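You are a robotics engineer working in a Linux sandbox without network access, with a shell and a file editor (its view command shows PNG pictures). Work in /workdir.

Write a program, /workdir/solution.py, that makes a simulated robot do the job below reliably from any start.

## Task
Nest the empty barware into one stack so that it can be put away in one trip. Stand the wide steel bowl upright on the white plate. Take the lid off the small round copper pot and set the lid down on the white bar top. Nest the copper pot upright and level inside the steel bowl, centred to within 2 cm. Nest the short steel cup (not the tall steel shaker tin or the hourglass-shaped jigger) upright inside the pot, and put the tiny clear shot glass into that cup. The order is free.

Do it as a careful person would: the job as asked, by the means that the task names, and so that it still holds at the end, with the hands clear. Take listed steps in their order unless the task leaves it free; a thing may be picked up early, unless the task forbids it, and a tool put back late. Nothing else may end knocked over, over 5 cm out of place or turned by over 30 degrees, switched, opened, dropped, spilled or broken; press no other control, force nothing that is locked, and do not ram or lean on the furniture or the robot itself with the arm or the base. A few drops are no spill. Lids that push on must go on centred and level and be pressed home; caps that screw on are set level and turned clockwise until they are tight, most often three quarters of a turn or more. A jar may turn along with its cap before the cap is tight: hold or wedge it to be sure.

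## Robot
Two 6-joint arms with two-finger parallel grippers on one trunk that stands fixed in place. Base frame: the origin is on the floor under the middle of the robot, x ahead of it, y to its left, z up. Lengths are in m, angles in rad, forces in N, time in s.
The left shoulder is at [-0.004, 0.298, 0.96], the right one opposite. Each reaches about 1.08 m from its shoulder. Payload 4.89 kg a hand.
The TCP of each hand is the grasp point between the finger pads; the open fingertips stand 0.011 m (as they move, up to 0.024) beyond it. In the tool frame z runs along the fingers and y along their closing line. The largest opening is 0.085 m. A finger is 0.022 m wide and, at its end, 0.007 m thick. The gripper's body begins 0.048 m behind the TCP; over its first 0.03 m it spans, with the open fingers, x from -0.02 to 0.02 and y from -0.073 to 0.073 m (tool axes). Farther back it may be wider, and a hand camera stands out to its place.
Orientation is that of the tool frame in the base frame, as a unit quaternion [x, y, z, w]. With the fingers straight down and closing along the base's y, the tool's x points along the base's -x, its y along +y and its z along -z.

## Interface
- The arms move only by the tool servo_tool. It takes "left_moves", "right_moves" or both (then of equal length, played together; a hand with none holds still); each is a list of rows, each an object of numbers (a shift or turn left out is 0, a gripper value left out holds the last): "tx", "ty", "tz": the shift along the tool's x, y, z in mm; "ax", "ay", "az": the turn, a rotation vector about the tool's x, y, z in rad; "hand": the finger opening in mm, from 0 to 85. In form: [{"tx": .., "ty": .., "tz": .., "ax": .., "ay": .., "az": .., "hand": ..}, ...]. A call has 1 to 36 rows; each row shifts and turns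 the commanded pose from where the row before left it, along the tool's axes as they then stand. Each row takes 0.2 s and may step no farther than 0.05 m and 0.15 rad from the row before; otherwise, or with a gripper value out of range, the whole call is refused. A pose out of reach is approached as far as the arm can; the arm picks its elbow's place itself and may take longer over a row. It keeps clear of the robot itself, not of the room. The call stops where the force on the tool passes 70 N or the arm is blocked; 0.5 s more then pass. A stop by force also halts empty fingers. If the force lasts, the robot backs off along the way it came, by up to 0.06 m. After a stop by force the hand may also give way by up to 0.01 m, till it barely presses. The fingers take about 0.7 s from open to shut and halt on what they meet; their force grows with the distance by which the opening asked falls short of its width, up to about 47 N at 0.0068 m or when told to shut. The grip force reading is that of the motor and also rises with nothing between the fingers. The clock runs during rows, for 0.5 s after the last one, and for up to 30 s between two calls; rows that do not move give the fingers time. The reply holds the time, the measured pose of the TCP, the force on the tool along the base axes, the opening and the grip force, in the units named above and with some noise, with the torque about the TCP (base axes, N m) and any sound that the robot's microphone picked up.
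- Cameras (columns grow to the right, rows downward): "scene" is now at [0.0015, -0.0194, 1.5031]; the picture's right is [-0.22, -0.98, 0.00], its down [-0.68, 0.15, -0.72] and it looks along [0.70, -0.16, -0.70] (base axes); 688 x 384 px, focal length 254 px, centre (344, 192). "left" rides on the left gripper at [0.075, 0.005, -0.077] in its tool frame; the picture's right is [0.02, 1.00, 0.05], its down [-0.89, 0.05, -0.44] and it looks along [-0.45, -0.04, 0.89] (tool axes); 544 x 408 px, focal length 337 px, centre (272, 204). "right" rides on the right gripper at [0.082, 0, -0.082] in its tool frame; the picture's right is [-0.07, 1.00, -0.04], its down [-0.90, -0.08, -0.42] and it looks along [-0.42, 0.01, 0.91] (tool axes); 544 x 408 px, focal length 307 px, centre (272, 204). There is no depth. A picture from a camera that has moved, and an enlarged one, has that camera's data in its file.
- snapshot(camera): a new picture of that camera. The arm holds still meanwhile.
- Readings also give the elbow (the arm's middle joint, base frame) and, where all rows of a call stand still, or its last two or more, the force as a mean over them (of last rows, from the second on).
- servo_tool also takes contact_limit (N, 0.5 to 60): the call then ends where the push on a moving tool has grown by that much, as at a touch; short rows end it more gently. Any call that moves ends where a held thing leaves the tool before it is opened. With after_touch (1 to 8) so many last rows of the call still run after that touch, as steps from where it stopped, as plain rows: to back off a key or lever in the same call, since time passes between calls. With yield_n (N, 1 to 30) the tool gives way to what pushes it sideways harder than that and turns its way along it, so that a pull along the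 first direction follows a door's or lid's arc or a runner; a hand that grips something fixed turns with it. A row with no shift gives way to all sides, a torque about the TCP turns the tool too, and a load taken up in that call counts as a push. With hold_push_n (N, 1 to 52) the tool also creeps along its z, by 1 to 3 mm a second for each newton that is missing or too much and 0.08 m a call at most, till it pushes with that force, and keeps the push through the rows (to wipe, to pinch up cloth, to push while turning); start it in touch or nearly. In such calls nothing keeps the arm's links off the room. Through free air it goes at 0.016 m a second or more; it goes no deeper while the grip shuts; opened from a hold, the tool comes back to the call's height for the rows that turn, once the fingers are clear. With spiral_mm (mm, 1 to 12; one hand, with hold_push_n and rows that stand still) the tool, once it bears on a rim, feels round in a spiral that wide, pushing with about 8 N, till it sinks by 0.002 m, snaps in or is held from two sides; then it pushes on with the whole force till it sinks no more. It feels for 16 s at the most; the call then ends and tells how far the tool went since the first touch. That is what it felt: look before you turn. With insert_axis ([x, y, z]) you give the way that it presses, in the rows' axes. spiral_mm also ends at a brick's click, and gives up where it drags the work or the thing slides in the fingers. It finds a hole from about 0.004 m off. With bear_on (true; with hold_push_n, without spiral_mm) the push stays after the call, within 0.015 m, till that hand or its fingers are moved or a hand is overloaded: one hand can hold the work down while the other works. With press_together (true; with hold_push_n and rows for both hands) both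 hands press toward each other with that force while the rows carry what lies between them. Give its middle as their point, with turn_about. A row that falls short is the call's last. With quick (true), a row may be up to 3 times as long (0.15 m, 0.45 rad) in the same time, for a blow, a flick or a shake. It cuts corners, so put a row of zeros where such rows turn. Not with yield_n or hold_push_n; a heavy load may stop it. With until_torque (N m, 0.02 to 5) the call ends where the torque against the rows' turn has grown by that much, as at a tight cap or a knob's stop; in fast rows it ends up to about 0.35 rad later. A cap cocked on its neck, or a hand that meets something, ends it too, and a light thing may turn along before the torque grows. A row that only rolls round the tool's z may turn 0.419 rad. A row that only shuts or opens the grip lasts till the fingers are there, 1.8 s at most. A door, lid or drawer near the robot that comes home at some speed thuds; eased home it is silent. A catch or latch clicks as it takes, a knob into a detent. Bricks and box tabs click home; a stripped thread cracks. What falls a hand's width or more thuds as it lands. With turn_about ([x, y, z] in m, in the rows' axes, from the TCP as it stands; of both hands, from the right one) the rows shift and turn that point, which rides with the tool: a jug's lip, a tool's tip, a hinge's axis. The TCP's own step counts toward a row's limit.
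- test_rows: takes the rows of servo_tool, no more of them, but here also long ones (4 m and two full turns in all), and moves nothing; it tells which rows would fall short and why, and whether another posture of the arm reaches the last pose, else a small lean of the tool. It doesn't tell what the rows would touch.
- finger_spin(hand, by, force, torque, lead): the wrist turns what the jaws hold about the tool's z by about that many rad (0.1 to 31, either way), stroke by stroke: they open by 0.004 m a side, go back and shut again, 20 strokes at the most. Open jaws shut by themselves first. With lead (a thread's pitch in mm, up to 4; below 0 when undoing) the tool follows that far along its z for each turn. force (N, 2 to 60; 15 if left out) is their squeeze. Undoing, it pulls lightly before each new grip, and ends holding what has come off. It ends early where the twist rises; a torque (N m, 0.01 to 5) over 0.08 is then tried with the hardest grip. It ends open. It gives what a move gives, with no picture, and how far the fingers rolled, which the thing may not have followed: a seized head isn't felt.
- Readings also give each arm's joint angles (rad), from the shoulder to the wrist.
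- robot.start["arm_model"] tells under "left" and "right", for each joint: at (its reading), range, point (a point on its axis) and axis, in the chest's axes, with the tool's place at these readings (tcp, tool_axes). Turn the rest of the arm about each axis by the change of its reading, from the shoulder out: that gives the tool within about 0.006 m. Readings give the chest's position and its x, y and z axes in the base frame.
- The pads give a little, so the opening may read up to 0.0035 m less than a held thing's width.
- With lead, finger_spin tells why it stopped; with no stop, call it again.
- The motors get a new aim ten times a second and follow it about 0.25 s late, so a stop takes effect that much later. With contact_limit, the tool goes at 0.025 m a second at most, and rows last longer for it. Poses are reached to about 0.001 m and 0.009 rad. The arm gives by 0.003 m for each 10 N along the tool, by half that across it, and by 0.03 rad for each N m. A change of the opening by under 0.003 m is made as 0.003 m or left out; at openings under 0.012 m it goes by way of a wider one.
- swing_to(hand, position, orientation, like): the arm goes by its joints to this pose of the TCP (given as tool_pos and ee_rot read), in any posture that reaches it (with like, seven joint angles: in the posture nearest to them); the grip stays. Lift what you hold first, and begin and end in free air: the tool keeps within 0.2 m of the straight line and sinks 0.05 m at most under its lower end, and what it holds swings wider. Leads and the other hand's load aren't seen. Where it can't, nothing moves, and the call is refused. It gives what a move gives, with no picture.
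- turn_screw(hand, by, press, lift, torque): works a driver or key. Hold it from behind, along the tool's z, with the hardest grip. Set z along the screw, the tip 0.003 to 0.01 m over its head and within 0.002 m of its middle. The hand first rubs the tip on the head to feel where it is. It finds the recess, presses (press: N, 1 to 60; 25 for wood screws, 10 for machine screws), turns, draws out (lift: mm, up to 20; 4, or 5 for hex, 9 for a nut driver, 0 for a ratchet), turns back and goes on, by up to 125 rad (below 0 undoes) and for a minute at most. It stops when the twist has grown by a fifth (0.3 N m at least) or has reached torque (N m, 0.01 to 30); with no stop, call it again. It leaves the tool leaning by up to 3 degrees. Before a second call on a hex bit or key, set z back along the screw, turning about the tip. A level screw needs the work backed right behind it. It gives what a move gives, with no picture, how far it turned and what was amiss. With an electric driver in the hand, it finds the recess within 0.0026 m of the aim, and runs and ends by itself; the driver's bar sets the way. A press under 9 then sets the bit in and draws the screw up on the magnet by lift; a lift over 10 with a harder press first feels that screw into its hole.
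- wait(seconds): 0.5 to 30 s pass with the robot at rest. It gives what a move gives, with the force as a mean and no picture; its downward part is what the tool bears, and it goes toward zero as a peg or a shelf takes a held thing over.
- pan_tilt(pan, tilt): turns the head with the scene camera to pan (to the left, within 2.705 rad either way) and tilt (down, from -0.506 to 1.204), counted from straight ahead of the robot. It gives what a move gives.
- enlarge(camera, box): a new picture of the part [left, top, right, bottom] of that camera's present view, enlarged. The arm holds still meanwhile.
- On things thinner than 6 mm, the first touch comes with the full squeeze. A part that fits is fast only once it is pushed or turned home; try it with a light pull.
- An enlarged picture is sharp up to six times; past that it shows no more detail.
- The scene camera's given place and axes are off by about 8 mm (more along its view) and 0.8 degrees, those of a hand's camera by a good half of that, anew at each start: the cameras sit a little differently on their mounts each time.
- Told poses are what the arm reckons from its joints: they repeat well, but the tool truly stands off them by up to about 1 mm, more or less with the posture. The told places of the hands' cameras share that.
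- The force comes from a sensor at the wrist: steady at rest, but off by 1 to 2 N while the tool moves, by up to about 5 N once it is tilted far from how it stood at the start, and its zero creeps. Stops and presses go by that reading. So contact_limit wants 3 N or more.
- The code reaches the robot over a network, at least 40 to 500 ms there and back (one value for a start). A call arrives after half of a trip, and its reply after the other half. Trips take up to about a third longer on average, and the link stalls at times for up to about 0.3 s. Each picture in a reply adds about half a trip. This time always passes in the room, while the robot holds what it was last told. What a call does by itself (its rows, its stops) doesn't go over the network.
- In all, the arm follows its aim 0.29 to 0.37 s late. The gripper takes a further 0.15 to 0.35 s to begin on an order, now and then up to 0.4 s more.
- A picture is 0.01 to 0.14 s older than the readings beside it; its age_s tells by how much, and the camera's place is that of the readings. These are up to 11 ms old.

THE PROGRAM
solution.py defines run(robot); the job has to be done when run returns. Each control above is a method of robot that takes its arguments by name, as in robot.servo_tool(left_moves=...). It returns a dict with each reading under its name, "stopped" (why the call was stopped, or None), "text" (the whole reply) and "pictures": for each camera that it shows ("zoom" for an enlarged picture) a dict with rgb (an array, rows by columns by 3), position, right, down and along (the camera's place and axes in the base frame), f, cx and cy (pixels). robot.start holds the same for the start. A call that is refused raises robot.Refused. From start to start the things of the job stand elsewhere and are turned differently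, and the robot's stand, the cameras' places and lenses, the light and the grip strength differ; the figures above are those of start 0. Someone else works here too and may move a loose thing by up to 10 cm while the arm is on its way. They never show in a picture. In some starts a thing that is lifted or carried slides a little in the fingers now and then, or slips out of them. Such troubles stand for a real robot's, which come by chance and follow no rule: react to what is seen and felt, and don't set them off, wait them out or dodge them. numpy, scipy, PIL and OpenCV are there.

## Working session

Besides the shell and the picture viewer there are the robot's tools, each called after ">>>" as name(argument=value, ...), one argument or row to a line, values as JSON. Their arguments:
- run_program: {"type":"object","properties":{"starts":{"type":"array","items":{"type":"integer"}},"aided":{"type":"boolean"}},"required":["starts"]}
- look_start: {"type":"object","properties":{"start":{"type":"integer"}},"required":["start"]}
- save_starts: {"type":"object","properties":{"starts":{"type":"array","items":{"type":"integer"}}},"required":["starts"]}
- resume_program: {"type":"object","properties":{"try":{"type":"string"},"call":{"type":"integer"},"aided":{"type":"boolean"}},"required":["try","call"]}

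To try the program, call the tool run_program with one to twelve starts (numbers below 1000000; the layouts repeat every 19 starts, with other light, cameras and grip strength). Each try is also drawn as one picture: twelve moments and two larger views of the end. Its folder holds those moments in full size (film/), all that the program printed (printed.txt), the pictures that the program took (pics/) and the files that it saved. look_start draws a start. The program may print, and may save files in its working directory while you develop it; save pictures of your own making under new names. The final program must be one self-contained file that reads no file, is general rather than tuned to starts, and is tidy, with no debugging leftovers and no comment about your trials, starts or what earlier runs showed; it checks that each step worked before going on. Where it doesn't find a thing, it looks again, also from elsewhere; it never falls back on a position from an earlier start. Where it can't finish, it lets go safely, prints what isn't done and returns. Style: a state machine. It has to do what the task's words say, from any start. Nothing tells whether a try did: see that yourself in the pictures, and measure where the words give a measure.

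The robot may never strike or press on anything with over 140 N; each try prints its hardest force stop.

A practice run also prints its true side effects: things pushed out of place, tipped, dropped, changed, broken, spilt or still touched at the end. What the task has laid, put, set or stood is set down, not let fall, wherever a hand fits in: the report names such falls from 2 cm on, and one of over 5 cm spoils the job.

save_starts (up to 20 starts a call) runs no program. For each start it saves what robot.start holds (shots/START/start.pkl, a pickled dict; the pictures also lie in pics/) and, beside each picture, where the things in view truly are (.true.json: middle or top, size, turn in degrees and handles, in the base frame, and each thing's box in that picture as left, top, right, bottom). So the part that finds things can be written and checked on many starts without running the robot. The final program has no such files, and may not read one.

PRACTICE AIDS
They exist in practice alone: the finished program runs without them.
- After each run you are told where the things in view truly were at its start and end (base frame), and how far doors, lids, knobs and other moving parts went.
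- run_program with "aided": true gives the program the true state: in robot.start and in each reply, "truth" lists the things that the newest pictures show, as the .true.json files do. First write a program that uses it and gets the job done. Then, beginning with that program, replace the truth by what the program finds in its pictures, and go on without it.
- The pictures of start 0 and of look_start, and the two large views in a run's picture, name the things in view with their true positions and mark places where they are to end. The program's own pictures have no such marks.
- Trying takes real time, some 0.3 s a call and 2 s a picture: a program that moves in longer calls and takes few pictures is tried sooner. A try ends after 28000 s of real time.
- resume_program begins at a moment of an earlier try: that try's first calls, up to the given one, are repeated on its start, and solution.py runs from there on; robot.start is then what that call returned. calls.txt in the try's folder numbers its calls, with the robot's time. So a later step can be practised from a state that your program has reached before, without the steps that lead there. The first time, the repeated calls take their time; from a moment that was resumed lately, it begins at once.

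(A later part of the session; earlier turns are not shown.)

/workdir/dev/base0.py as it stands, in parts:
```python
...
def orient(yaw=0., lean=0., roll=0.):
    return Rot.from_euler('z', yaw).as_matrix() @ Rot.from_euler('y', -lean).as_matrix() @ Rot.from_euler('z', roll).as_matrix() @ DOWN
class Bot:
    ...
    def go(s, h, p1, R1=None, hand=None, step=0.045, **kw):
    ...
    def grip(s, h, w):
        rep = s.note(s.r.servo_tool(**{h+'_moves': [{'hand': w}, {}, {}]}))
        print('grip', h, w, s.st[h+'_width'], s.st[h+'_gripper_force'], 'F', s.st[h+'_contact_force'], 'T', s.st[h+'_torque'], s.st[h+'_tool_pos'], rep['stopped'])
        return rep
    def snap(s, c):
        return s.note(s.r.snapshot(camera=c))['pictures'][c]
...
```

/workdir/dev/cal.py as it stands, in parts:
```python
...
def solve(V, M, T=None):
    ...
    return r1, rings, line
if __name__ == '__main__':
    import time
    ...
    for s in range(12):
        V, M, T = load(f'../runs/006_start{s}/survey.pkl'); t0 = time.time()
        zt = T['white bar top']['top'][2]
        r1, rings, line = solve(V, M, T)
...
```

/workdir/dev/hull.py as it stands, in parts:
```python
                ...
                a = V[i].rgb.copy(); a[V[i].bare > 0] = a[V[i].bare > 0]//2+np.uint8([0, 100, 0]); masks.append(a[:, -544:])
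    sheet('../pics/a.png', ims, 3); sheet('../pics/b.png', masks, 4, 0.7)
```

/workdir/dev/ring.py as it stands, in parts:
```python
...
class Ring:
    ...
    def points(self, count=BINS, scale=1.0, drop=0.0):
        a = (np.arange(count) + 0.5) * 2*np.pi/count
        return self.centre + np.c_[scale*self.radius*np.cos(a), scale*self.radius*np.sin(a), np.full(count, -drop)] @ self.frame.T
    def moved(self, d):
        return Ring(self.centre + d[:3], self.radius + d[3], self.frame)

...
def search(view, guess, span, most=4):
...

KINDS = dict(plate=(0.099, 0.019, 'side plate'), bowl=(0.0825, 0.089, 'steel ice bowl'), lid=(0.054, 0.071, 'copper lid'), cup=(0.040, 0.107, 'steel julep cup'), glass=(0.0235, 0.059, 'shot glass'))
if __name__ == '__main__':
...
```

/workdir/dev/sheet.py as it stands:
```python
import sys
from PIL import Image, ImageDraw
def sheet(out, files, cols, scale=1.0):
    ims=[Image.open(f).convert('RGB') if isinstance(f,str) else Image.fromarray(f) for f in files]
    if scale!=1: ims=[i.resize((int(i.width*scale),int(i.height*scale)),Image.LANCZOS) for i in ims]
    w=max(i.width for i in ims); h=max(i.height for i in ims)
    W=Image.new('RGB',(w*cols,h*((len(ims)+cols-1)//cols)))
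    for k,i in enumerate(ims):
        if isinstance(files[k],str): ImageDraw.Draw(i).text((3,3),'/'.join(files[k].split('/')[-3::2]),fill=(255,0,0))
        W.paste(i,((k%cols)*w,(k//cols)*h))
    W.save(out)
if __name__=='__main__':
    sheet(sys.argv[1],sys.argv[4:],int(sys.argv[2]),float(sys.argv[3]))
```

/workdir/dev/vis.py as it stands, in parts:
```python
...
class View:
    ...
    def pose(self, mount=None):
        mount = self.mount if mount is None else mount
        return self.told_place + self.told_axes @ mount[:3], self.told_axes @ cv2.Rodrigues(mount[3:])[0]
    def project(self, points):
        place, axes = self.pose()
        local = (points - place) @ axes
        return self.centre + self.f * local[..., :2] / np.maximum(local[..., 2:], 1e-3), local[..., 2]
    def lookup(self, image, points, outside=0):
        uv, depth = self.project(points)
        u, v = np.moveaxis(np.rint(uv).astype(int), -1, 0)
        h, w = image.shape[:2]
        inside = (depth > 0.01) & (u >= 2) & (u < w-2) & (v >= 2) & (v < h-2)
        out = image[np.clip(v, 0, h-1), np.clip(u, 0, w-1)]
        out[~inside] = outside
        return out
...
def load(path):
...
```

View /workdir/pics/a.png

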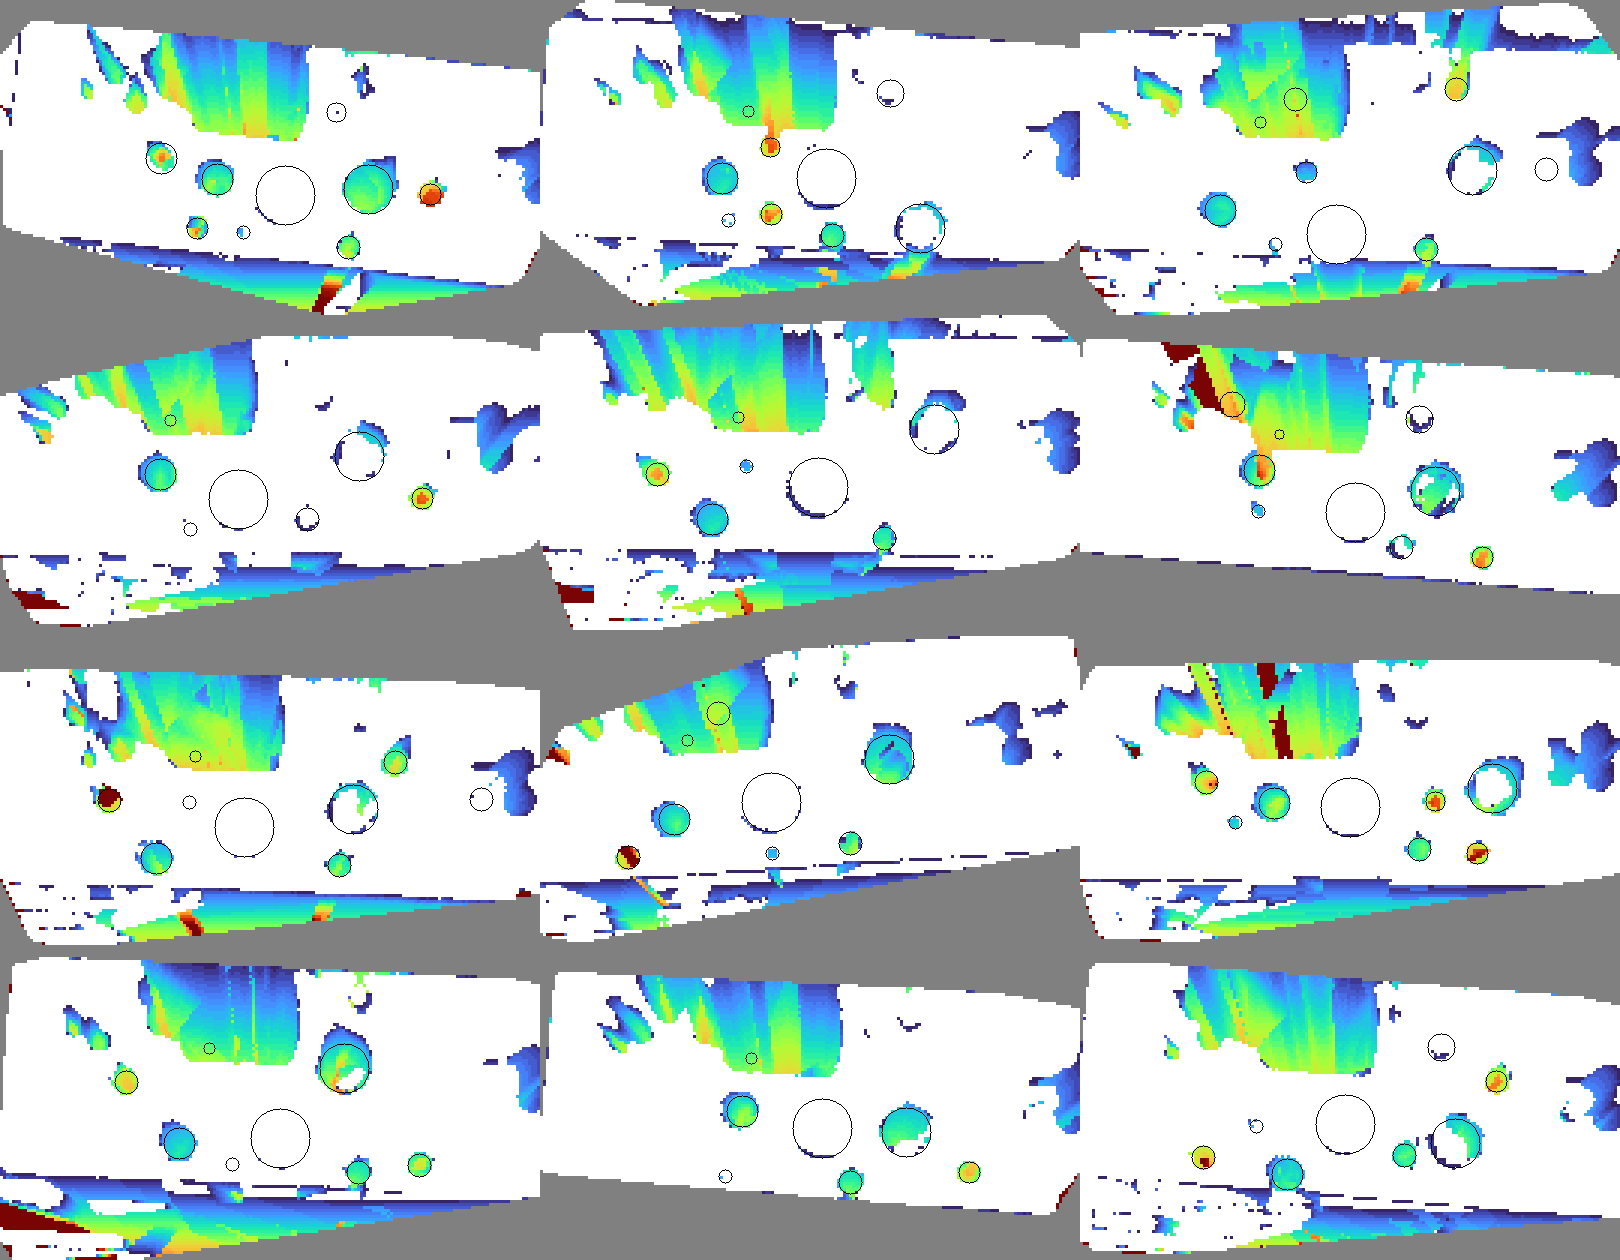

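View /workdir/pics/b.png

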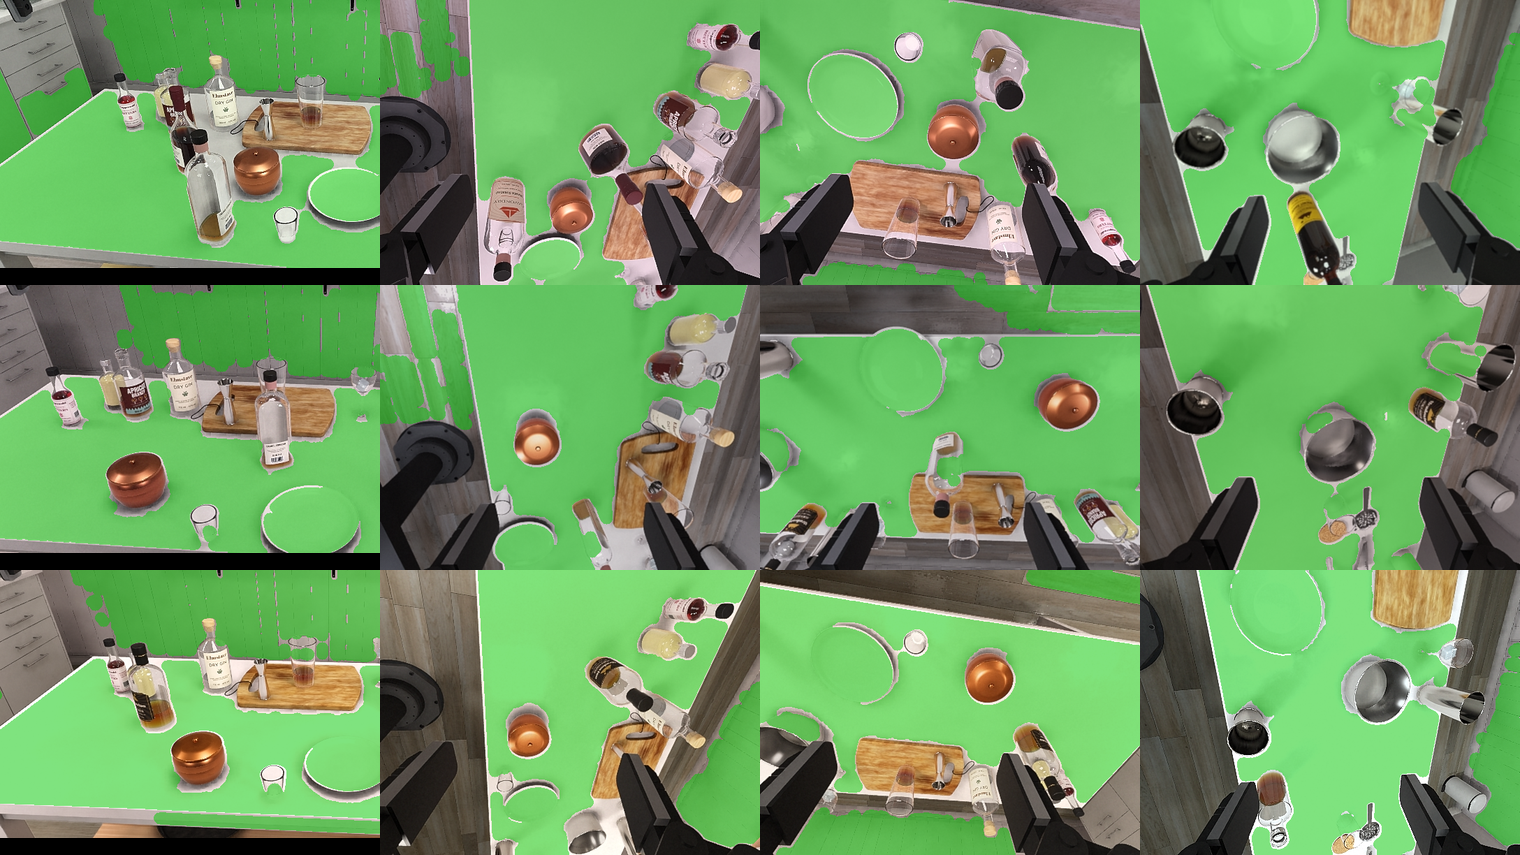

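```bash
cd /workdir/dev && cat > hull2.py <<'EOF'
from cal import *
from sheet import sheet
import sys, time
def disc(r): return cv2.getStructuringElement(cv2.MORPH_ELLIPSE, (2*r+1, 2*r+1))
def bare_mask(v):
    c = v.smooth / v.white
    grey = c.mean(-1).astype(np.float32)
    tint = np.ptp(c, axis=-1) / (c.sum(-1) + 0.4)
    detail = np.abs(grey - cv2.medianBlur(np.clip(grey*180, 0, 255).astype(np.uint8), 11)/180)
    busy = (v.slope > 0.018*v.white.mean()) | (detail > 0.035) | (tint > 0.055) | (grey < 0.55)
    busy = cv2.morphologyEx(busy.astype(np.uint8), cv2.MORPH_OPEN, np.ones((2, 2), np.uint8))
    busy = cv2.morphologyEx(busy, cv2.MORPH_CLOSE, disc(9))
    n, lab, st, _ = cv2.connectedComponentsWithStats(1-busy, connectivity=4)
    level = np.bincount(lab.ravel(), grey.ravel()) / np.maximum(st[:, cv2.CC_STAT_AREA], 1)
    keep = (st[:, cv2.CC_STAT_AREA] > 4000) & (level > 0.8); keep[0] = False
    return cv2.erode(keep[lab].astype(np.uint8), disc(2))
X, Y = np.arange(0.35, 1.4, 0.01), np.arange(-0.9, 0.9, 0.01)
Z = np.r_[0.002, np.arange(0.01, 0.35, 0.01)]
def heights(V, zt, rings):
    G = np.stack(np.meshgrid(X, Y, Z+zt, indexing='ij'), -1).astype(np.float32)
    free = np.zeros(G.shape[:3], np.uint8); seen = free.copy()
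    for v in V:
        v.bare = bare_mask(v)
        code = v.lookup(v.clear*(1+v.bare), G)
        free += code == 2; seen += code > 0
    top = (free[..., 0] >= 0.6*seen[..., 0]) & (seen[..., 0] >= 1)
    top = cv2.morphologyEx(top.astype(np.uint8), cv2.MORPH_OPEN, disc(2))
    lab, n = ndimage.label(top); top = (lab == 1 + np.bincount(lab[lab > 0] - 1).argmax()).astype(np.uint8)
    table = cv2.fillConvexPoly(np.zeros_like(top), cv2.convexHull(cv2.findNonZero(top)), 1) > 0
    own = np.any([np.hypot(X[:, None]-r.centre[0], Y-r.centre[1]) < r.radius + 0.025 for r in rings.values()], 0)
    solid = (free <= 0.19*seen) & (table & ~own)[..., None]
    H = np.where(solid[..., :3].any(-1), 0.03, 0.)
    for k in range(3, len(Z)):
        H[solid[..., k] & (H >= Z[k]-0.025) & (H > 0)] = Z[k] + 0.01
    # thin or clear things
    loose = np.zeros_like(free)
    i, j = np.nonzero(H > 0)
    for v in V:
        open_ = np.zeros_like(v.clear)
        cv2.fillConvexPoly(open_, cv2.convexHull(np.clip(v.project(G[..., 0, :][table & (v.project(G[..., 0, :])[1] > 0.05)])[0], -9e3, 9e3).astype(np.int32)), 1)
        a, d = v.project(G[i, j, 0]); b, _ = v.project(G[i, j, 0] + H[i, j, None]*UP)
        for p, q, e in zip(np.clip(a, -9e3, 9e3).astype(int), np.clip(b, -9e3, 9e3).astype(int), d):
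            if e > 0.1: cv2.line(open_, tuple(p), tuple(q), 0, int(0.02*v.f/e)+1)
        for r in rings.values():
            big = r.moved(np.array([0, 0, 0, 0.015]))
            cv2.fillConvexPoly(open_, cv2.convexHull(np.clip(v.project(np.r_[big.points(16, drop=-0.015), big.points(16, drop=r.centre[2]-zt)])[0], -9e3, 9e3).astype(np.int32)), 0)
        loose += v.lookup(open_*v.clear*(1-v.bare), G)
    F = (solid & (loose >= 2) & (seen >= 3)) * Z
    return np.maximum(H, F.max(-1)), table
def rims(V, zt):
    found = []
    for n, v in enumerate(V):
        mine = []
        for r in 0.016*1.17**np.arange(10):
            for sc, ring in search(v, Ring(np.array([0.85, 0, zt+0.15]), r), 0.75, 5):
                if sc > 0.72 and not any(np.linalg.norm(ring.centre-o.centre)+abs(ring.radius-o.radius) < 0.005 for o in mine): mine.append(ring)
        found += [(n, v.pose()[0], o) for o in mine]
    vi = np.array([f[0] for f in found]); P = np.array([np.r_[f[1], 0] for f in found]); C = np.array([np.r_[f[2].centre, f[2].radius] for f in found])
    out = []
    for z in zt + np.arange(0.05, 0.36, 0.004):
        Q = P + (C-P)*((z-P[:, 2])/(C[:, 2]-P[:, 2]))[:, None]
        D = np.linalg.norm((Q[:, None]-Q)*[1, 1, 1, 2], axis=-1)
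        w = np.clip(1.3-D/0.008, 0, 1)*(vi[:, None] != vi)
        out += [(w[k].sum(), Q[k]) for k in np.nonzero(w.sum(1) > 0.8)[0]]
    res = []
    for w, q in sorted(out, key=lambda o: -o[0]):
        if all(np.linalg.norm(q-o[1]) > 0.025 for o in res): res.append((w, q))
    return res
if __name__ == '__main__':
    ims = []; masks = []
    for s in range(12):
        V, M, T = load(f'../runs/006_start{s}/survey.pkl')
        zt = T['white bar top']['top'][2]
        rings = solve(V, M, T)[1]; t0 = time.time()
        H, table = heights(V, zt, rings); t1 = time.time()
        RR = rims(V, zt)
        im = cv2.applyColorMap(np.clip(H/0.38*255, 0, 255).astype(np.uint8), cv2.COLORMAP_TURBO)[..., ::-1].copy(); im[H == 0] = 255; im[~table] = 128
        im = cv2.resize(im[::-1, ::-1], None, fx=3, fy=3, interpolation=cv2.INTER_NEAREST)
        line = ''
        px = lambda c: (int((Y[-1]-c[1])*300+1.5), int((X[-1]-c[0])*300+1.5))
        for w, q in RR:
            cv2.circle(im, px(q), int(q[3]*300), (255, 0, 255), 2 if w > 1.2 else 1); cv2.putText(im, f'{(q[2]-zt)*100:.0f}', px(q-[0, q[3], 0, 0]), 0, 0.4, (200, 0, 200), 1)
        for n, t in T.items():
            if 'centre' in t and not n.endswith(('cap', 'stopper', 'cube', 'bowl', 'plate', 'lid', 'pot', 'cup', 'shot glass')):
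                c = t['centre']
                cv2.circle(im, px(c), int(t['size'][0]*150), (0, 0, 0), 1)
                m = np.hypot(X[:, None]-c[0], Y-c[1]) < t['size'][0]/2
                if m.any(): line += f" {n[:9]} {(t['foot_top_z'][1]-zt)*100:.0f}/{H[m].max()*100:.0f}"
        print(s, line, f'{t1-t0:.1f} {time.time()-t1:.1f}'); ims.append(im)
    sheet('../pics/a.png', ims, 3)
EOF
python3 hull2.py
```

```text
0  orange cu 25/20 walnut am 31/0 aged rum  23/35 stemmed c 15/0 1.3 3.8
1  coffee li 23/0 banana li 28/0 steel jig 14/0 steel sha 18/35 1.3 3.6
2  rocks gla 9/12 orange cu 25/35 steel jig 14/35 honey liq 21/35 mixing gl 16/35 1.3 3.6
3  mint amar 29/35 steel jig 15/35 1.4 3.6
4  black rum 25/35 steel jig 14/35 1.4 3.5
5  dry vermo 26/30 steel jig 13/35 steel sha 18/35 dry gin b 21/35 1.4 3.6
6  gold rum  28/35 rocks gla 9/0 gold tequ 20/0 steel jig 14/35 1.2 3.6
7  rested te 32/0 steel jig 14/0 mixing gl 17/0 1.2 3.6
8  mint amar 29/0 gold tequ 20/35 blackcurr 30/35 1.3 3.5
9  apricot b 19/24 honey liq 21/35 steel jig 13/35 1.4 3.7
10  coffee li 23/26 steel jig 15/0 1.3 3.8
11  rested te 32/35 liquorice 28/35 steel sha 18/35 1.5 3.9
```

View /workdir/pics/a.png

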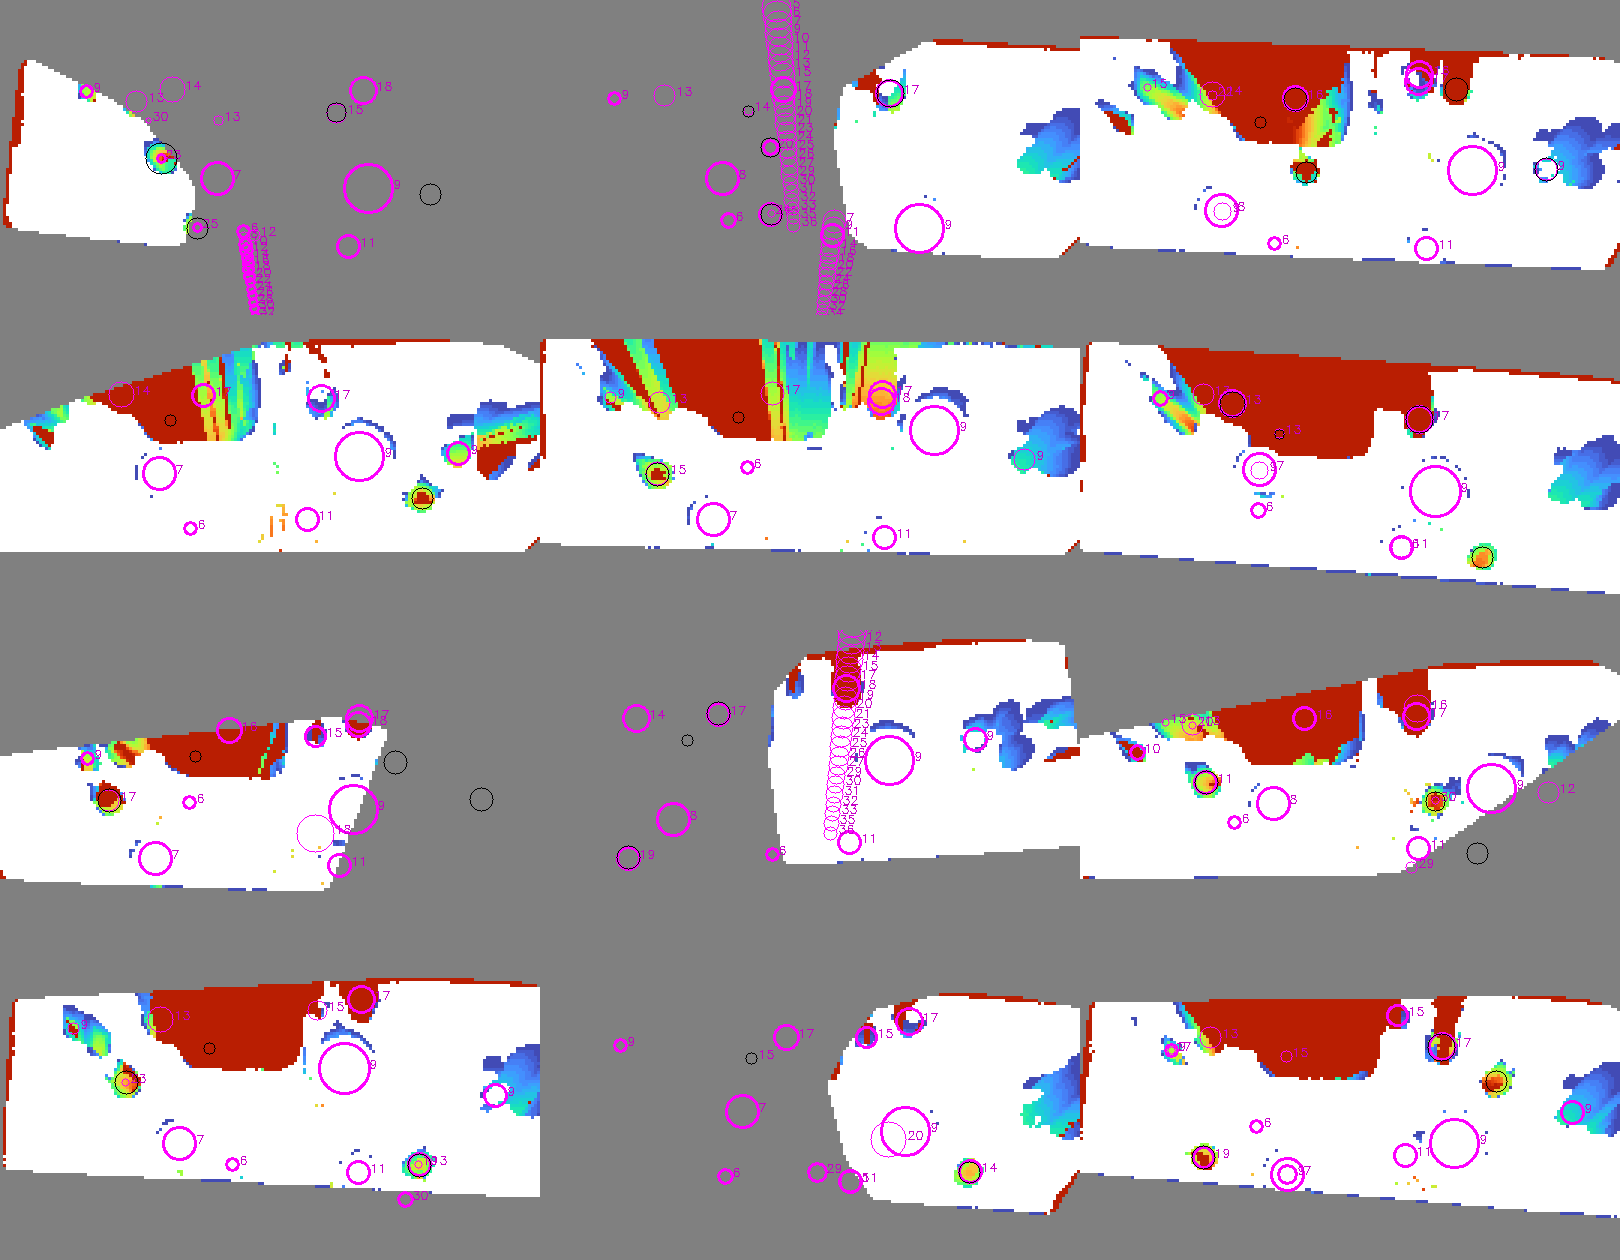

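```bash
cd /workdir
cat dev/base0.py > solution.py && cat >> solution.py <<'EOF'
import io, contextlib
def run(robot):
    buf = io.StringIO()
    try:
        with contextlib.redirect_stdout(buf): job(robot)
    finally:
        open('log.txt','w').write(buf.getvalue())
def job(robot):
    b = Bot(robot)
    zt = b.truth['side plate']['foot_top_z'][0]
    names = ['steel ice bowl','side plate','copper lid','copper pot','steel julep cup','shot glass']
    b.go('right', [0.45,-0.38,1.4], orient(0,0.2)); b.go('left', [0.45,0.38,1.4], orient(0,0.2)); b.snap('scene')
    last = {}
    note0 = b.note
    held = [None]
    def note(rep):
        note0(rep)
        extra = {k: v for k, v in rep.items() if k not in robot.start and 'joints allow' not in k}
        if extra: print('EXTRA', extra)
        for n in names:
            t = b.truth[n]; c = np.array(t['centre'])
            if held[0] and held[0][1] == n:
                p, R = b.pose(held[0][0]); print('   inhand', n, np.round((c-p)@R*1000), 'tilt', t['tilt'], 'at', c)
            elif n in last and np.linalg.norm(c-last[n]) > 0.004: print('MOVED', n, last[n], c, t['tilt'], 't', rep.get('t'))
            last[n] = c
        return rep
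    b.note = note
    def C(n): return np.array(b.truth[n]['centre'][:2]+[zt])
    jobs = [('right','steel ice bowl','side plate',0.006,[0,0.081,0.086],-0.17,0.13,30),
            ('left','copper lid',None,-0.067,[0,0,0.114],0,0.03,35),
            ('left','copper pot','steel ice bowl',0.010,[0,0.0515,0.076],0.07,0.12,22),
            ('right','steel julep cup','copper pot',0.014,[0,-0.0385,0.110],0.075,0.12,22),
            ('left','shot glass','steel julep cup',0.018,[0,0.0232,0.075],-0.115,0.14,14)]
    for h, n, to, floor, off, tilt, lift, w in jobs:
        R = Rot.from_euler('x', tilt).as_matrix()@orient()
        for attempt in range(3):
            print('=====', n, attempt); o = np.array(off)
            if b.truth[n]['tilt'] > 20: print('TIPPED'); break
            b.go(h, np.r_[b.pose(h)[0][:2], max(1.15, b.pose(h)[0][2])], R, hand=w)
            b.go(h, C(n)+o*[1,1,0]+[0,0,0.24], R)
            for k in range(3):
                c = C(n); b.go(h, c+o+[0,0,0.05], R)
                if np.linalg.norm(C(n)-c) < 0.003: break
            dz = b.truth[n]['foot_top_z'][0]-zt-(0.067 if to is None else 0)
            b.go(h, c+o+[0,0,dz], R, step=0.02); held[0] = (h, n); b.grip(h, 0)
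            ok = not b.go(h, c+o+[0,0,lift], R, step=0.02)['stopped']
            if n == 'shot glass': o[1] -= 0.008
            for k in range(3):
                if not ok: break
                d = C(to) if to else C('copper pot')+[0,0.15,0]
                ok = not b.go(h, d+o+[0,0,lift], R, step=0.03)['stopped']
                if to is None or np.linalg.norm(C(to)-d) < 0.003: break
            ok = ok and not b.go(h, d+o+[0,0,floor+0.025], R, step=0.02)['stopped']
            if ok: b.go(h, d+o+[0,0,floor-0.015], R, step=0.003, contact_limit=4)
            b.grip(h, w); held[0] = None
            b.go(h, b.pose(h)[0]+[0,0,0.08], R, step=0.03)
            if ok: break
        if n != 'copper lid':
            b.go(h, np.r_[b.pose(h)[0][:2], 1.2], R); b.go(h, [0.45,0.38*(1 if h=='left' else -1),1.35], orient())
    print('END', *[(n, b.truth[n]['centre'], b.truth[n]['tilt']) for n in names])
EOF
cp solution.py dev/aided_simple.py
```

```text
(no output)
```

>>> run_program(
  starts=[21,40,59,78,97,116,135,154,173,192,211,230],
  aided=true,
)

```text
start 21: the program ran to its end; ended at 138 s after 66 calls; force stops 0; side effects: none; picture: runs/007_start21/film.png
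truly, at the start (base frame, m): steel ice bowl middle [0.827, -0.412, 0.943], turned 119.0 degrees; side plate middle [0.615, 0.041, 0.908], turned 92.0 degrees; copper lid middle [0.694, 0.425, 0.98], turned -13.0 degrees; white bar top top [0.892, -0.089, 0.898], turned -93.0 degrees; copper pot middle [0.694, 0.425, 0.934], turned -13.0 degrees; steel julep cup middle [0.565, -0.261, 0.952], turned -108.0 degrees; shot glass middle [0.58, 0.244, 0.928], turned 27.0 degrees; orange curacao bottle cap middle [0.82, 0.14, 1.14], turned 110.0 degrees
truly, at the end (base frame, m): steel ice bowl middle [0.619, 0.042, 0.95], turned 124.0 degrees; side plate middle [0.619, 0.042, 0.908], turned 92.0 degrees; copper lid middle [0.694, 0.575, 0.913], turned -13.0 degrees; white bar top top [0.892, -0.089, 0.898], turned -93.0 degrees; copper pot middle [0.619, 0.044, 0.944], turned -13.0 degrees; ice bowl top [0.619, 0.042, 0.908], turned 124.0 degrees; steel julep cup middle [0.62, 0.049, 0.966], turned -109.0 degrees; copper pot top [0.619, 0.044, 0.912], turned -13.0 degrees; shot glass middle [0.621, 0.058, 0.946], turned 17.0 degrees

start 40: the program ran to its end; ended at 141 s after 74 calls; force stops 0; side effects: none; picture: runs/007_start40/film.png
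truly, at the start (base frame, m): steel ice bowl middle [0.827, -0.412, 0.943], turned 119.0 degrees; side plate middle [0.615, 0.041, 0.908], turned 92.0 degrees; copper lid middle [0.694, 0.425, 0.98], turned -13.0 degrees; white bar top top [0.892, -0.089, 0.898], turned -93.0 degrees; copper pot middle [0.694, 0.425, 0.934], turned -13.0 degrees; steel julep cup middle [0.565, -0.261, 0.952], turned -108.0 degrees; shot glass middle [0.58, 0.244, 0.928], turned 27.0 degrees; orange curacao bottle cap middle [0.82, 0.14, 1.14], turned 110.0 degrees; orange curacao bottle middle [0.82, 0.14, 1.021], turned 110.0 degrees
truly, at the end (base frame, m): steel ice bowl middle [0.615, 0.041, 0.95], turned 123.0 degrees; side plate middle [0.615, 0.041, 0.908], turned 92.0 degrees; copper lid middle [0.694, 0.576, 0.913], turned -13.0 degrees; white bar top top [0.892, -0.089, 0.898], turned -93.0 degrees; copper pot middle [0.615, 0.042, 0.944], turned -14.0 degrees; ice bowl top [0.615, 0.041, 0.908], turned 123.0 degrees; steel julep cup middle [0.616, 0.046, 0.966], turned -110.0 degrees; copper pot top [0.615, 0.042, 0.912], turned -14.0 degrees; shot glass middle [0.618, 0.056, 0.946], turned 23.0 degrees

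start 59: the program ran to its end; ended at 128 s after 68 calls; force stops 0; side effects: none; picture: runs/007_start59/film.png
truly, at the start (base frame, m): steel ice bowl middle [0.827, -0.412, 0.943], turned 119.0 degrees; side plate middle [0.615, 0.041, 0.908], turned 92.0 degrees; copper lid middle [0.694, 0.425, 0.98], turned -13.0 degrees; white bar top top [0.892, -0.089, 0.898], turned -93.0 degrees; copper pot middle [0.694, 0.425, 0.934], turned -13.0 degrees; steel julep cup middle [0.565, -0.261, 0.952], turned -108.0 degrees; shot glass middle [0.58, 0.244, 0.928], turned 27.0 degrees
truly, at the end (base frame, m): steel ice bowl middle [0.617, 0.042, 0.95], turned 123.0 degrees; side plate middle [0.617, 0.042, 0.908], turned 92.0 degrees; copper lid middle [0.694, 0.575, 0.913], turned -13.0 degrees; white bar top top [0.892, -0.089, 0.898], turned -93.0 degrees; copper pot middle [0.617, 0.044, 0.944], turned -13.0 degrees; ice bowl top [0.617, 0.042, 0.908], turned 123.0 degrees; steel julep cup middle [0.619, 0.05, 0.966], turned -109.0 degrees; copper pot top [0.617, 0.044, 0.912], turned -13.0 degrees; shot glass middle [0.619, 0.06, 0.946], turned 19.0 degrees

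start 78: the program ran to its end; ended at 131 s after 67 calls; force stops 0; side effects: none; picture: runs/007_start78/film.png
truly, at the start (base frame, m): steel ice bowl middle [0.827, -0.412, 0.943], turned 119.0 degrees; side plate middle [0.615, 0.041, 0.908], turned 92.0 degrees; copper lid middle [0.694, 0.425, 0.98], turned -13.0 degrees; white bar top top [0.892, -0.089, 0.898], turned -93.0 degrees; copper pot middle [0.694, 0.425, 0.934], turned -13.0 degrees; steel julep cup middle [0.565, -0.261, 0.952], turned -108.0 degrees; shot glass middle [0.58, 0.244, 0.928], turned 27.0 degrees; orange curacao bottle cap middle [0.82, 0.14, 1.14], turned 110.0 degrees; orange curacao bottle middle [0.82, 0.14, 1.021], turned 110.0 degrees
truly, at the end (base frame, m): steel ice bowl middle [0.616, 0.041, 0.95], turned 122.0 degrees; side plate middle [0.616, 0.041, 0.908], turned 92.0 degrees; copper lid middle [0.694, 0.574, 0.913], turned -13.0 degrees; white bar top top [0.892, -0.089, 0.898], turned -93.0 degrees; copper pot middle [0.615, 0.042, 0.944], turned -18.0 degrees; ice bowl top [0.616, 0.041, 0.908], turned 122.0 degrees; steel julep cup middle [0.616, 0.048, 0.966], turned -109.0 degrees; copper pot top [0.615, 0.042, 0.912], turned -18.0 degrees; shot glass middle [0.617, 0.056, 0.946], turned 26.0 degrees

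start 97: the program ran to its end; ended at 144 s after 66 calls; force stops 0; side effects: none; picture: runs/007_start97/film.png
truly, at the start (base frame, m): steel ice bowl middle [0.827, -0.412, 0.943], turned 119.0 degrees; side plate middle [0.615, 0.041, 0.908], turned 92.0 degrees; copper lid middle [0.694, 0.425, 0.98], turned -13.0 degrees; white bar top top [0.892, -0.089, 0.898], turned -93.0 degrees; copper pot middle [0.694, 0.425, 0.934], turned -13.0 degrees; steel julep cup middle [0.565, -0.261, 0.952], turned -108.0 degrees; shot glass middle [0.58, 0.244, 0.928], turned 27.0 degrees
truly, at the end (base frame, m): steel ice bowl middle [0.616, 0.042, 0.95], turned 124.0 degrees; side plate middle [0.616, 0.042, 0.908], turned 92.0 degrees; copper lid middle [0.694, 0.576, 0.913], turned -14.0 degrees; white bar top top [0.892, -0.089, 0.898], turned -93.0 degrees; copper pot middle [0.616, 0.044, 0.944], turned -14.0 degrees; ice bowl top [0.616, 0.042, 0.908], turned 124.0 degrees; steel julep cup middle [0.618, 0.05, 0.966], turned -110.0 degrees; copper pot top [0.616, 0.044, 0.912], turned -14.0 degrees; shot glass middle [0.621, 0.057, 0.946], turned 21.0 degrees

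start 116: the program ran to its end; ended at 125 s after 66 calls; force stops 0; side effects: none; picture: runs/007_start116/film.png
truly, at the start (base frame, m): steel ice bowl middle [0.827, -0.412, 0.943], turned 119.0 degrees; side plate middle [0.615, 0.041, 0.908], turned 92.0 degrees; copper lid middle [0.694, 0.425, 0.98], turned -13.0 degrees; white bar top top [0.892, -0.089, 0.898], turned -93.0 degrees; copper pot middle [0.694, 0.425, 0.934], turned -13.0 degrees; steel julep cup middle [0.565, -0.261, 0.952], turned -108.0 degrees; shot glass middle [0.58, 0.244, 0.928], turned 27.0 degrees
truly, at the end (base frame, m): steel ice bowl middle [0.616, 0.041, 0.95], turned 122.0 degrees; side plate middle [0.616, 0.041, 0.908], turned 92.0 degrees; copper lid middle [0.695, 0.574, 0.913], turned -13.0 degrees; white bar top top [0.892, -0.089, 0.898], turned -93.0 degrees; copper pot middle [0.616, 0.042, 0.944], turned -13.0 degrees; ice bowl top [0.616, 0.041, 0.908], turned 122.0 degrees; steel julep cup middle [0.618, 0.044, 0.966], turned -108.0 degrees; copper pot top [0.616, 0.042, 0.912], turned -13.0 degrees; shot glass middle [0.617, 0.049, 0.946], turned 17.0 degrees

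start 135: the program ran to its end; ended at 155 s after 66 calls; force stops 0; side effects: none; picture: runs/007_start135/film.png
truly, at the start (base frame, m): steel ice bowl middle [0.827, -0.412, 0.943], turned 119.0 degrees; side plate middle [0.615, 0.041, 0.908], turned 92.0 degrees; copper lid middle [0.694, 0.425, 0.98], turned -13.0 degrees; white bar top top [0.892, -0.089, 0.898], turned -93.0 degrees; copper pot middle [0.694, 0.425, 0.934], turned -13.0 degrees; steel julep cup middle [0.565, -0.261, 0.952], turned -108.0 degrees; shot glass middle [0.58, 0.244, 0.928], turned 27.0 degrees; orange curacao bottle cap middle [0.82, 0.14, 1.14], turned 110.0 degrees
truly, at the end (base frame, m): steel ice bowl middle [0.617, 0.041, 0.95], turned 123.0 degrees; side plate middle [0.617, 0.041, 0.908], turned 92.0 degrees; copper lid middle [0.694, 0.574, 0.913], turned -13.0 degrees; white bar top top [0.892, -0.089, 0.898], turned -93.0 degrees; copper pot middle [0.617, 0.042, 0.944], turned -13.0 degrees; ice bowl top [0.617, 0.041, 0.908], turned 123.0 degrees; steel julep cup middle [0.617, 0.042, 0.966], turned -110.0 degrees; copper pot top [0.617, 0.042, 0.912], turned -13.0 degrees; shot glass middle [0.617, 0.052, 0.946], turned 13.0 degrees

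start 154: the program ran to its end; ended at 132 s after 66 calls; force stops 0; side effects: none; picture: runs/007_start154/film.png
truly, at the start (base frame, m): steel ice bowl middle [0.827, -0.412, 0.943], turned 119.0 degrees; side plate middle [0.615, 0.041, 0.908], turned 92.0 degrees; copper lid middle [0.694, 0.425, 0.98], turned -13.0 degrees; white bar top top [0.892, -0.089, 0.898], turned -93.0 degrees; copper pot middle [0.694, 0.425, 0.934], turned -13.0 degrees; steel julep cup middle [0.565, -0.261, 0.952], turned -108.0 degrees; shot glass middle [0.58, 0.244, 0.928], turned 27.0 degrees; orange curacao bottle cap middle [0.82, 0.14, 1.14], turned 110.0 degrees; orange curacao bottle middle [0.82, 0.14, 1.021], turned 110.0 degrees
truly, at the end (base frame, m): steel ice bowl middle [0.616, 0.041, 0.95], turned 123.0 degrees; side plate middle [0.616, 0.041, 0.908], turned 92.0 degrees; copper lid middle [0.695, 0.574, 0.913], turned -13.0 degrees; white bar top top [0.892, -0.089, 0.898], turned -93.0 degrees; copper pot middle [0.616, 0.043, 0.944], turned -13.0 degrees; ice bowl top [0.616, 0.041, 0.908], turned 123.0 degrees; steel julep cup middle [0.617, 0.049, 0.966], turned -109.0 degrees; copper pot top [0.616, 0.043, 0.912], turned -13.0 degrees; shot glass middle [0.617, 0.058, 0.946], turned 26.0 degrees

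start 173: the program ran to its end; ended at 127 s after 63 calls; force stops 0; side effects: none; picture: runs/007_start173/film.png
truly, at the start (base frame, m): steel ice bowl middle [0.827, -0.412, 0.943], turned 119.0 degrees; side plate middle [0.615, 0.041, 0.908], turned 92.0 degrees; copper lid middle [0.694, 0.425, 0.98], turned -13.0 degrees; white bar top top [0.892, -0.089, 0.898], turned -93.0 degrees; copper pot middle [0.694, 0.425, 0.934], turned -13.0 degrees; steel julep cup middle [0.565, -0.261, 0.952], turned -108.0 degrees; shot glass middle [0.58, 0.244, 0.928], turned 27.0 degrees; orange curacao bottle cap middle [0.82, 0.14, 1.14], turned 110.0 degrees; orange curacao bottle middle [0.82, 0.14, 1.021], turned 110.0 degrees
truly, at the end (base frame, m): steel ice bowl middle [0.615, 0.041, 0.95], turned 124.0 degrees; side plate middle [0.615, 0.041, 0.908], turned 92.0 degrees; copper lid middle [0.694, 0.576, 0.913], turned -13.0 degrees; white bar top top [0.892, -0.089, 0.898], turned -93.0 degrees; copper pot middle [0.617, 0.042, 0.944], turned -13.0 degrees; ice bowl top [0.615, 0.041, 0.908], turned 124.0 degrees; steel julep cup middle [0.618, 0.042, 0.966], turned -110.0 degrees; copper pot top [0.617, 0.042, 0.912], turned -13.0 degrees; shot glass middle [0.576, 0.33, 0.919], turned 4.0 degrees

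start 192: the program ran to its end; ended at 125 s after 67 calls; force stops 0; side effects: julep cup tipped; picture: runs/007_start192/film.png
truly, at the start (base frame, m): steel ice bowl middle [0.827, -0.412, 0.943], turned 119.0 degrees; side plate middle [0.615, 0.041, 0.908], turned 92.0 degrees; copper lid middle [0.694, 0.425, 0.98], turned -13.0 degrees; white bar top top [0.892, -0.089, 0.898], turned -93.0 degrees; copper pot middle [0.694, 0.425, 0.934], turned -13.0 degrees; steel julep cup middle [0.565, -0.261, 0.952], turned -108.0 degrees; shot glass middle [0.58, 0.244, 0.928], turned 27.0 degrees
truly, at the end (base frame, m): steel ice bowl middle [0.617, 0.038, 0.952], turned 123.0 degrees; side plate middle [0.615, 0.041, 0.908], turned 92.0 degrees; copper lid middle [0.694, 0.577, 0.913], turned -13.0 degrees; white bar top top [0.892, -0.089, 0.898], turned -93.0 degrees; copper pot middle [0.617, 0.041, 0.946], turned -15.0 degrees; ice bowl top [0.618, 0.037, 0.91], turned 123.0 degrees; steel julep cup middle [0.924, -0.392, 0.936], turned 122.0 degrees; copper pot top [0.618, 0.04, 0.914], turned -15.0 degrees; shot glass middle [0.779, 0.04, 0.919], turned -1.0 degrees

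start 211: the program ran to its end; ended at 136 s after 76 calls; force stops 0; side effects: none; picture: runs/007_start211/film.png
truly, at the start (base frame, m): steel ice bowl middle [0.827, -0.412, 0.943], turned 119.0 degrees; side plate middle [0.615, 0.041, 0.908], turned 92.0 degrees; copper lid middle [0.694, 0.425, 0.98], turned -13.0 degrees; white bar top top [0.892, -0.089, 0.898], turned -93.0 degrees; copper pot middle [0.694, 0.425, 0.934], turned -13.0 degrees; steel julep cup middle [0.565, -0.261, 0.952], turned -108.0 degrees; shot glass middle [0.58, 0.244, 0.928], turned 27.0 degrees
truly, at the end (base frame, m): steel ice bowl middle [0.614, 0.04, 0.95], turned 105.0 degrees; side plate middle [0.614, 0.041, 0.908], turned 93.0 degrees; copper lid middle [0.693, 0.574, 0.913], turned -13.0 degrees; white bar top top [0.892, -0.089, 0.898], turned -93.0 degrees; copper pot middle [0.613, 0.042, 0.944], turned -17.0 degrees; ice bowl top [0.614, 0.04, 0.908], turned 105.0 degrees; steel julep cup middle [0.614, 0.047, 0.966], turned -108.0 degrees; copper pot top [0.613, 0.042, 0.912], turned -17.0 degrees; shot glass middle [0.616, 0.056, 0.946], turned 30.0 degrees

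start 230: the program ran to its end; ended at 122 s after 63 calls; force stops 0; side effects: none; picture: runs/007_start230/film.png
truly, at the start (base frame, m): steel ice bowl middle [0.827, -0.412, 0.943], turned 119.0 degrees; side plate middle [0.615, 0.041, 0.908], turned 92.0 degrees; copper lid middle [0.694, 0.425, 0.98], turned -13.0 degrees; white bar top top [0.892, -0.089, 0.898], turned -93.0 degrees; copper pot middle [0.694, 0.425, 0.934], turned -13.0 degrees; steel julep cup middle [0.565, -0.261, 0.952], turned -108.0 degrees; shot glass middle [0.58, 0.244, 0.928], turned 27.0 degrees; orange curacao bottle cap middle [0.82, 0.14, 1.14], turned 110.0 degrees; orange curacao bottle middle [0.82, 0.14, 1.021], turned 110.0 degrees
truly, at the end (base frame, m): steel ice bowl middle [0.617, 0.04, 0.95], turned 124.0 degrees; side plate middle [0.617, 0.04, 0.908], turned 92.0 degrees; copper lid middle [0.694, 0.575, 0.913], turned -13.0 degrees; white bar top top [0.892, -0.089, 0.898], turned -93.0 degrees; copper pot middle [0.617, 0.042, 0.944], turned -17.0 degrees; ice bowl top [0.616, 0.04, 0.908], turned 124.0 degrees; steel julep cup middle [0.617, 0.042, 0.966], turned -108.0 degrees; copper pot top [0.617, 0.042, 0.912], turned -17.0 degrees; shot glass middle [0.577, 0.345, 0.919], turned 6.0 degrees
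```

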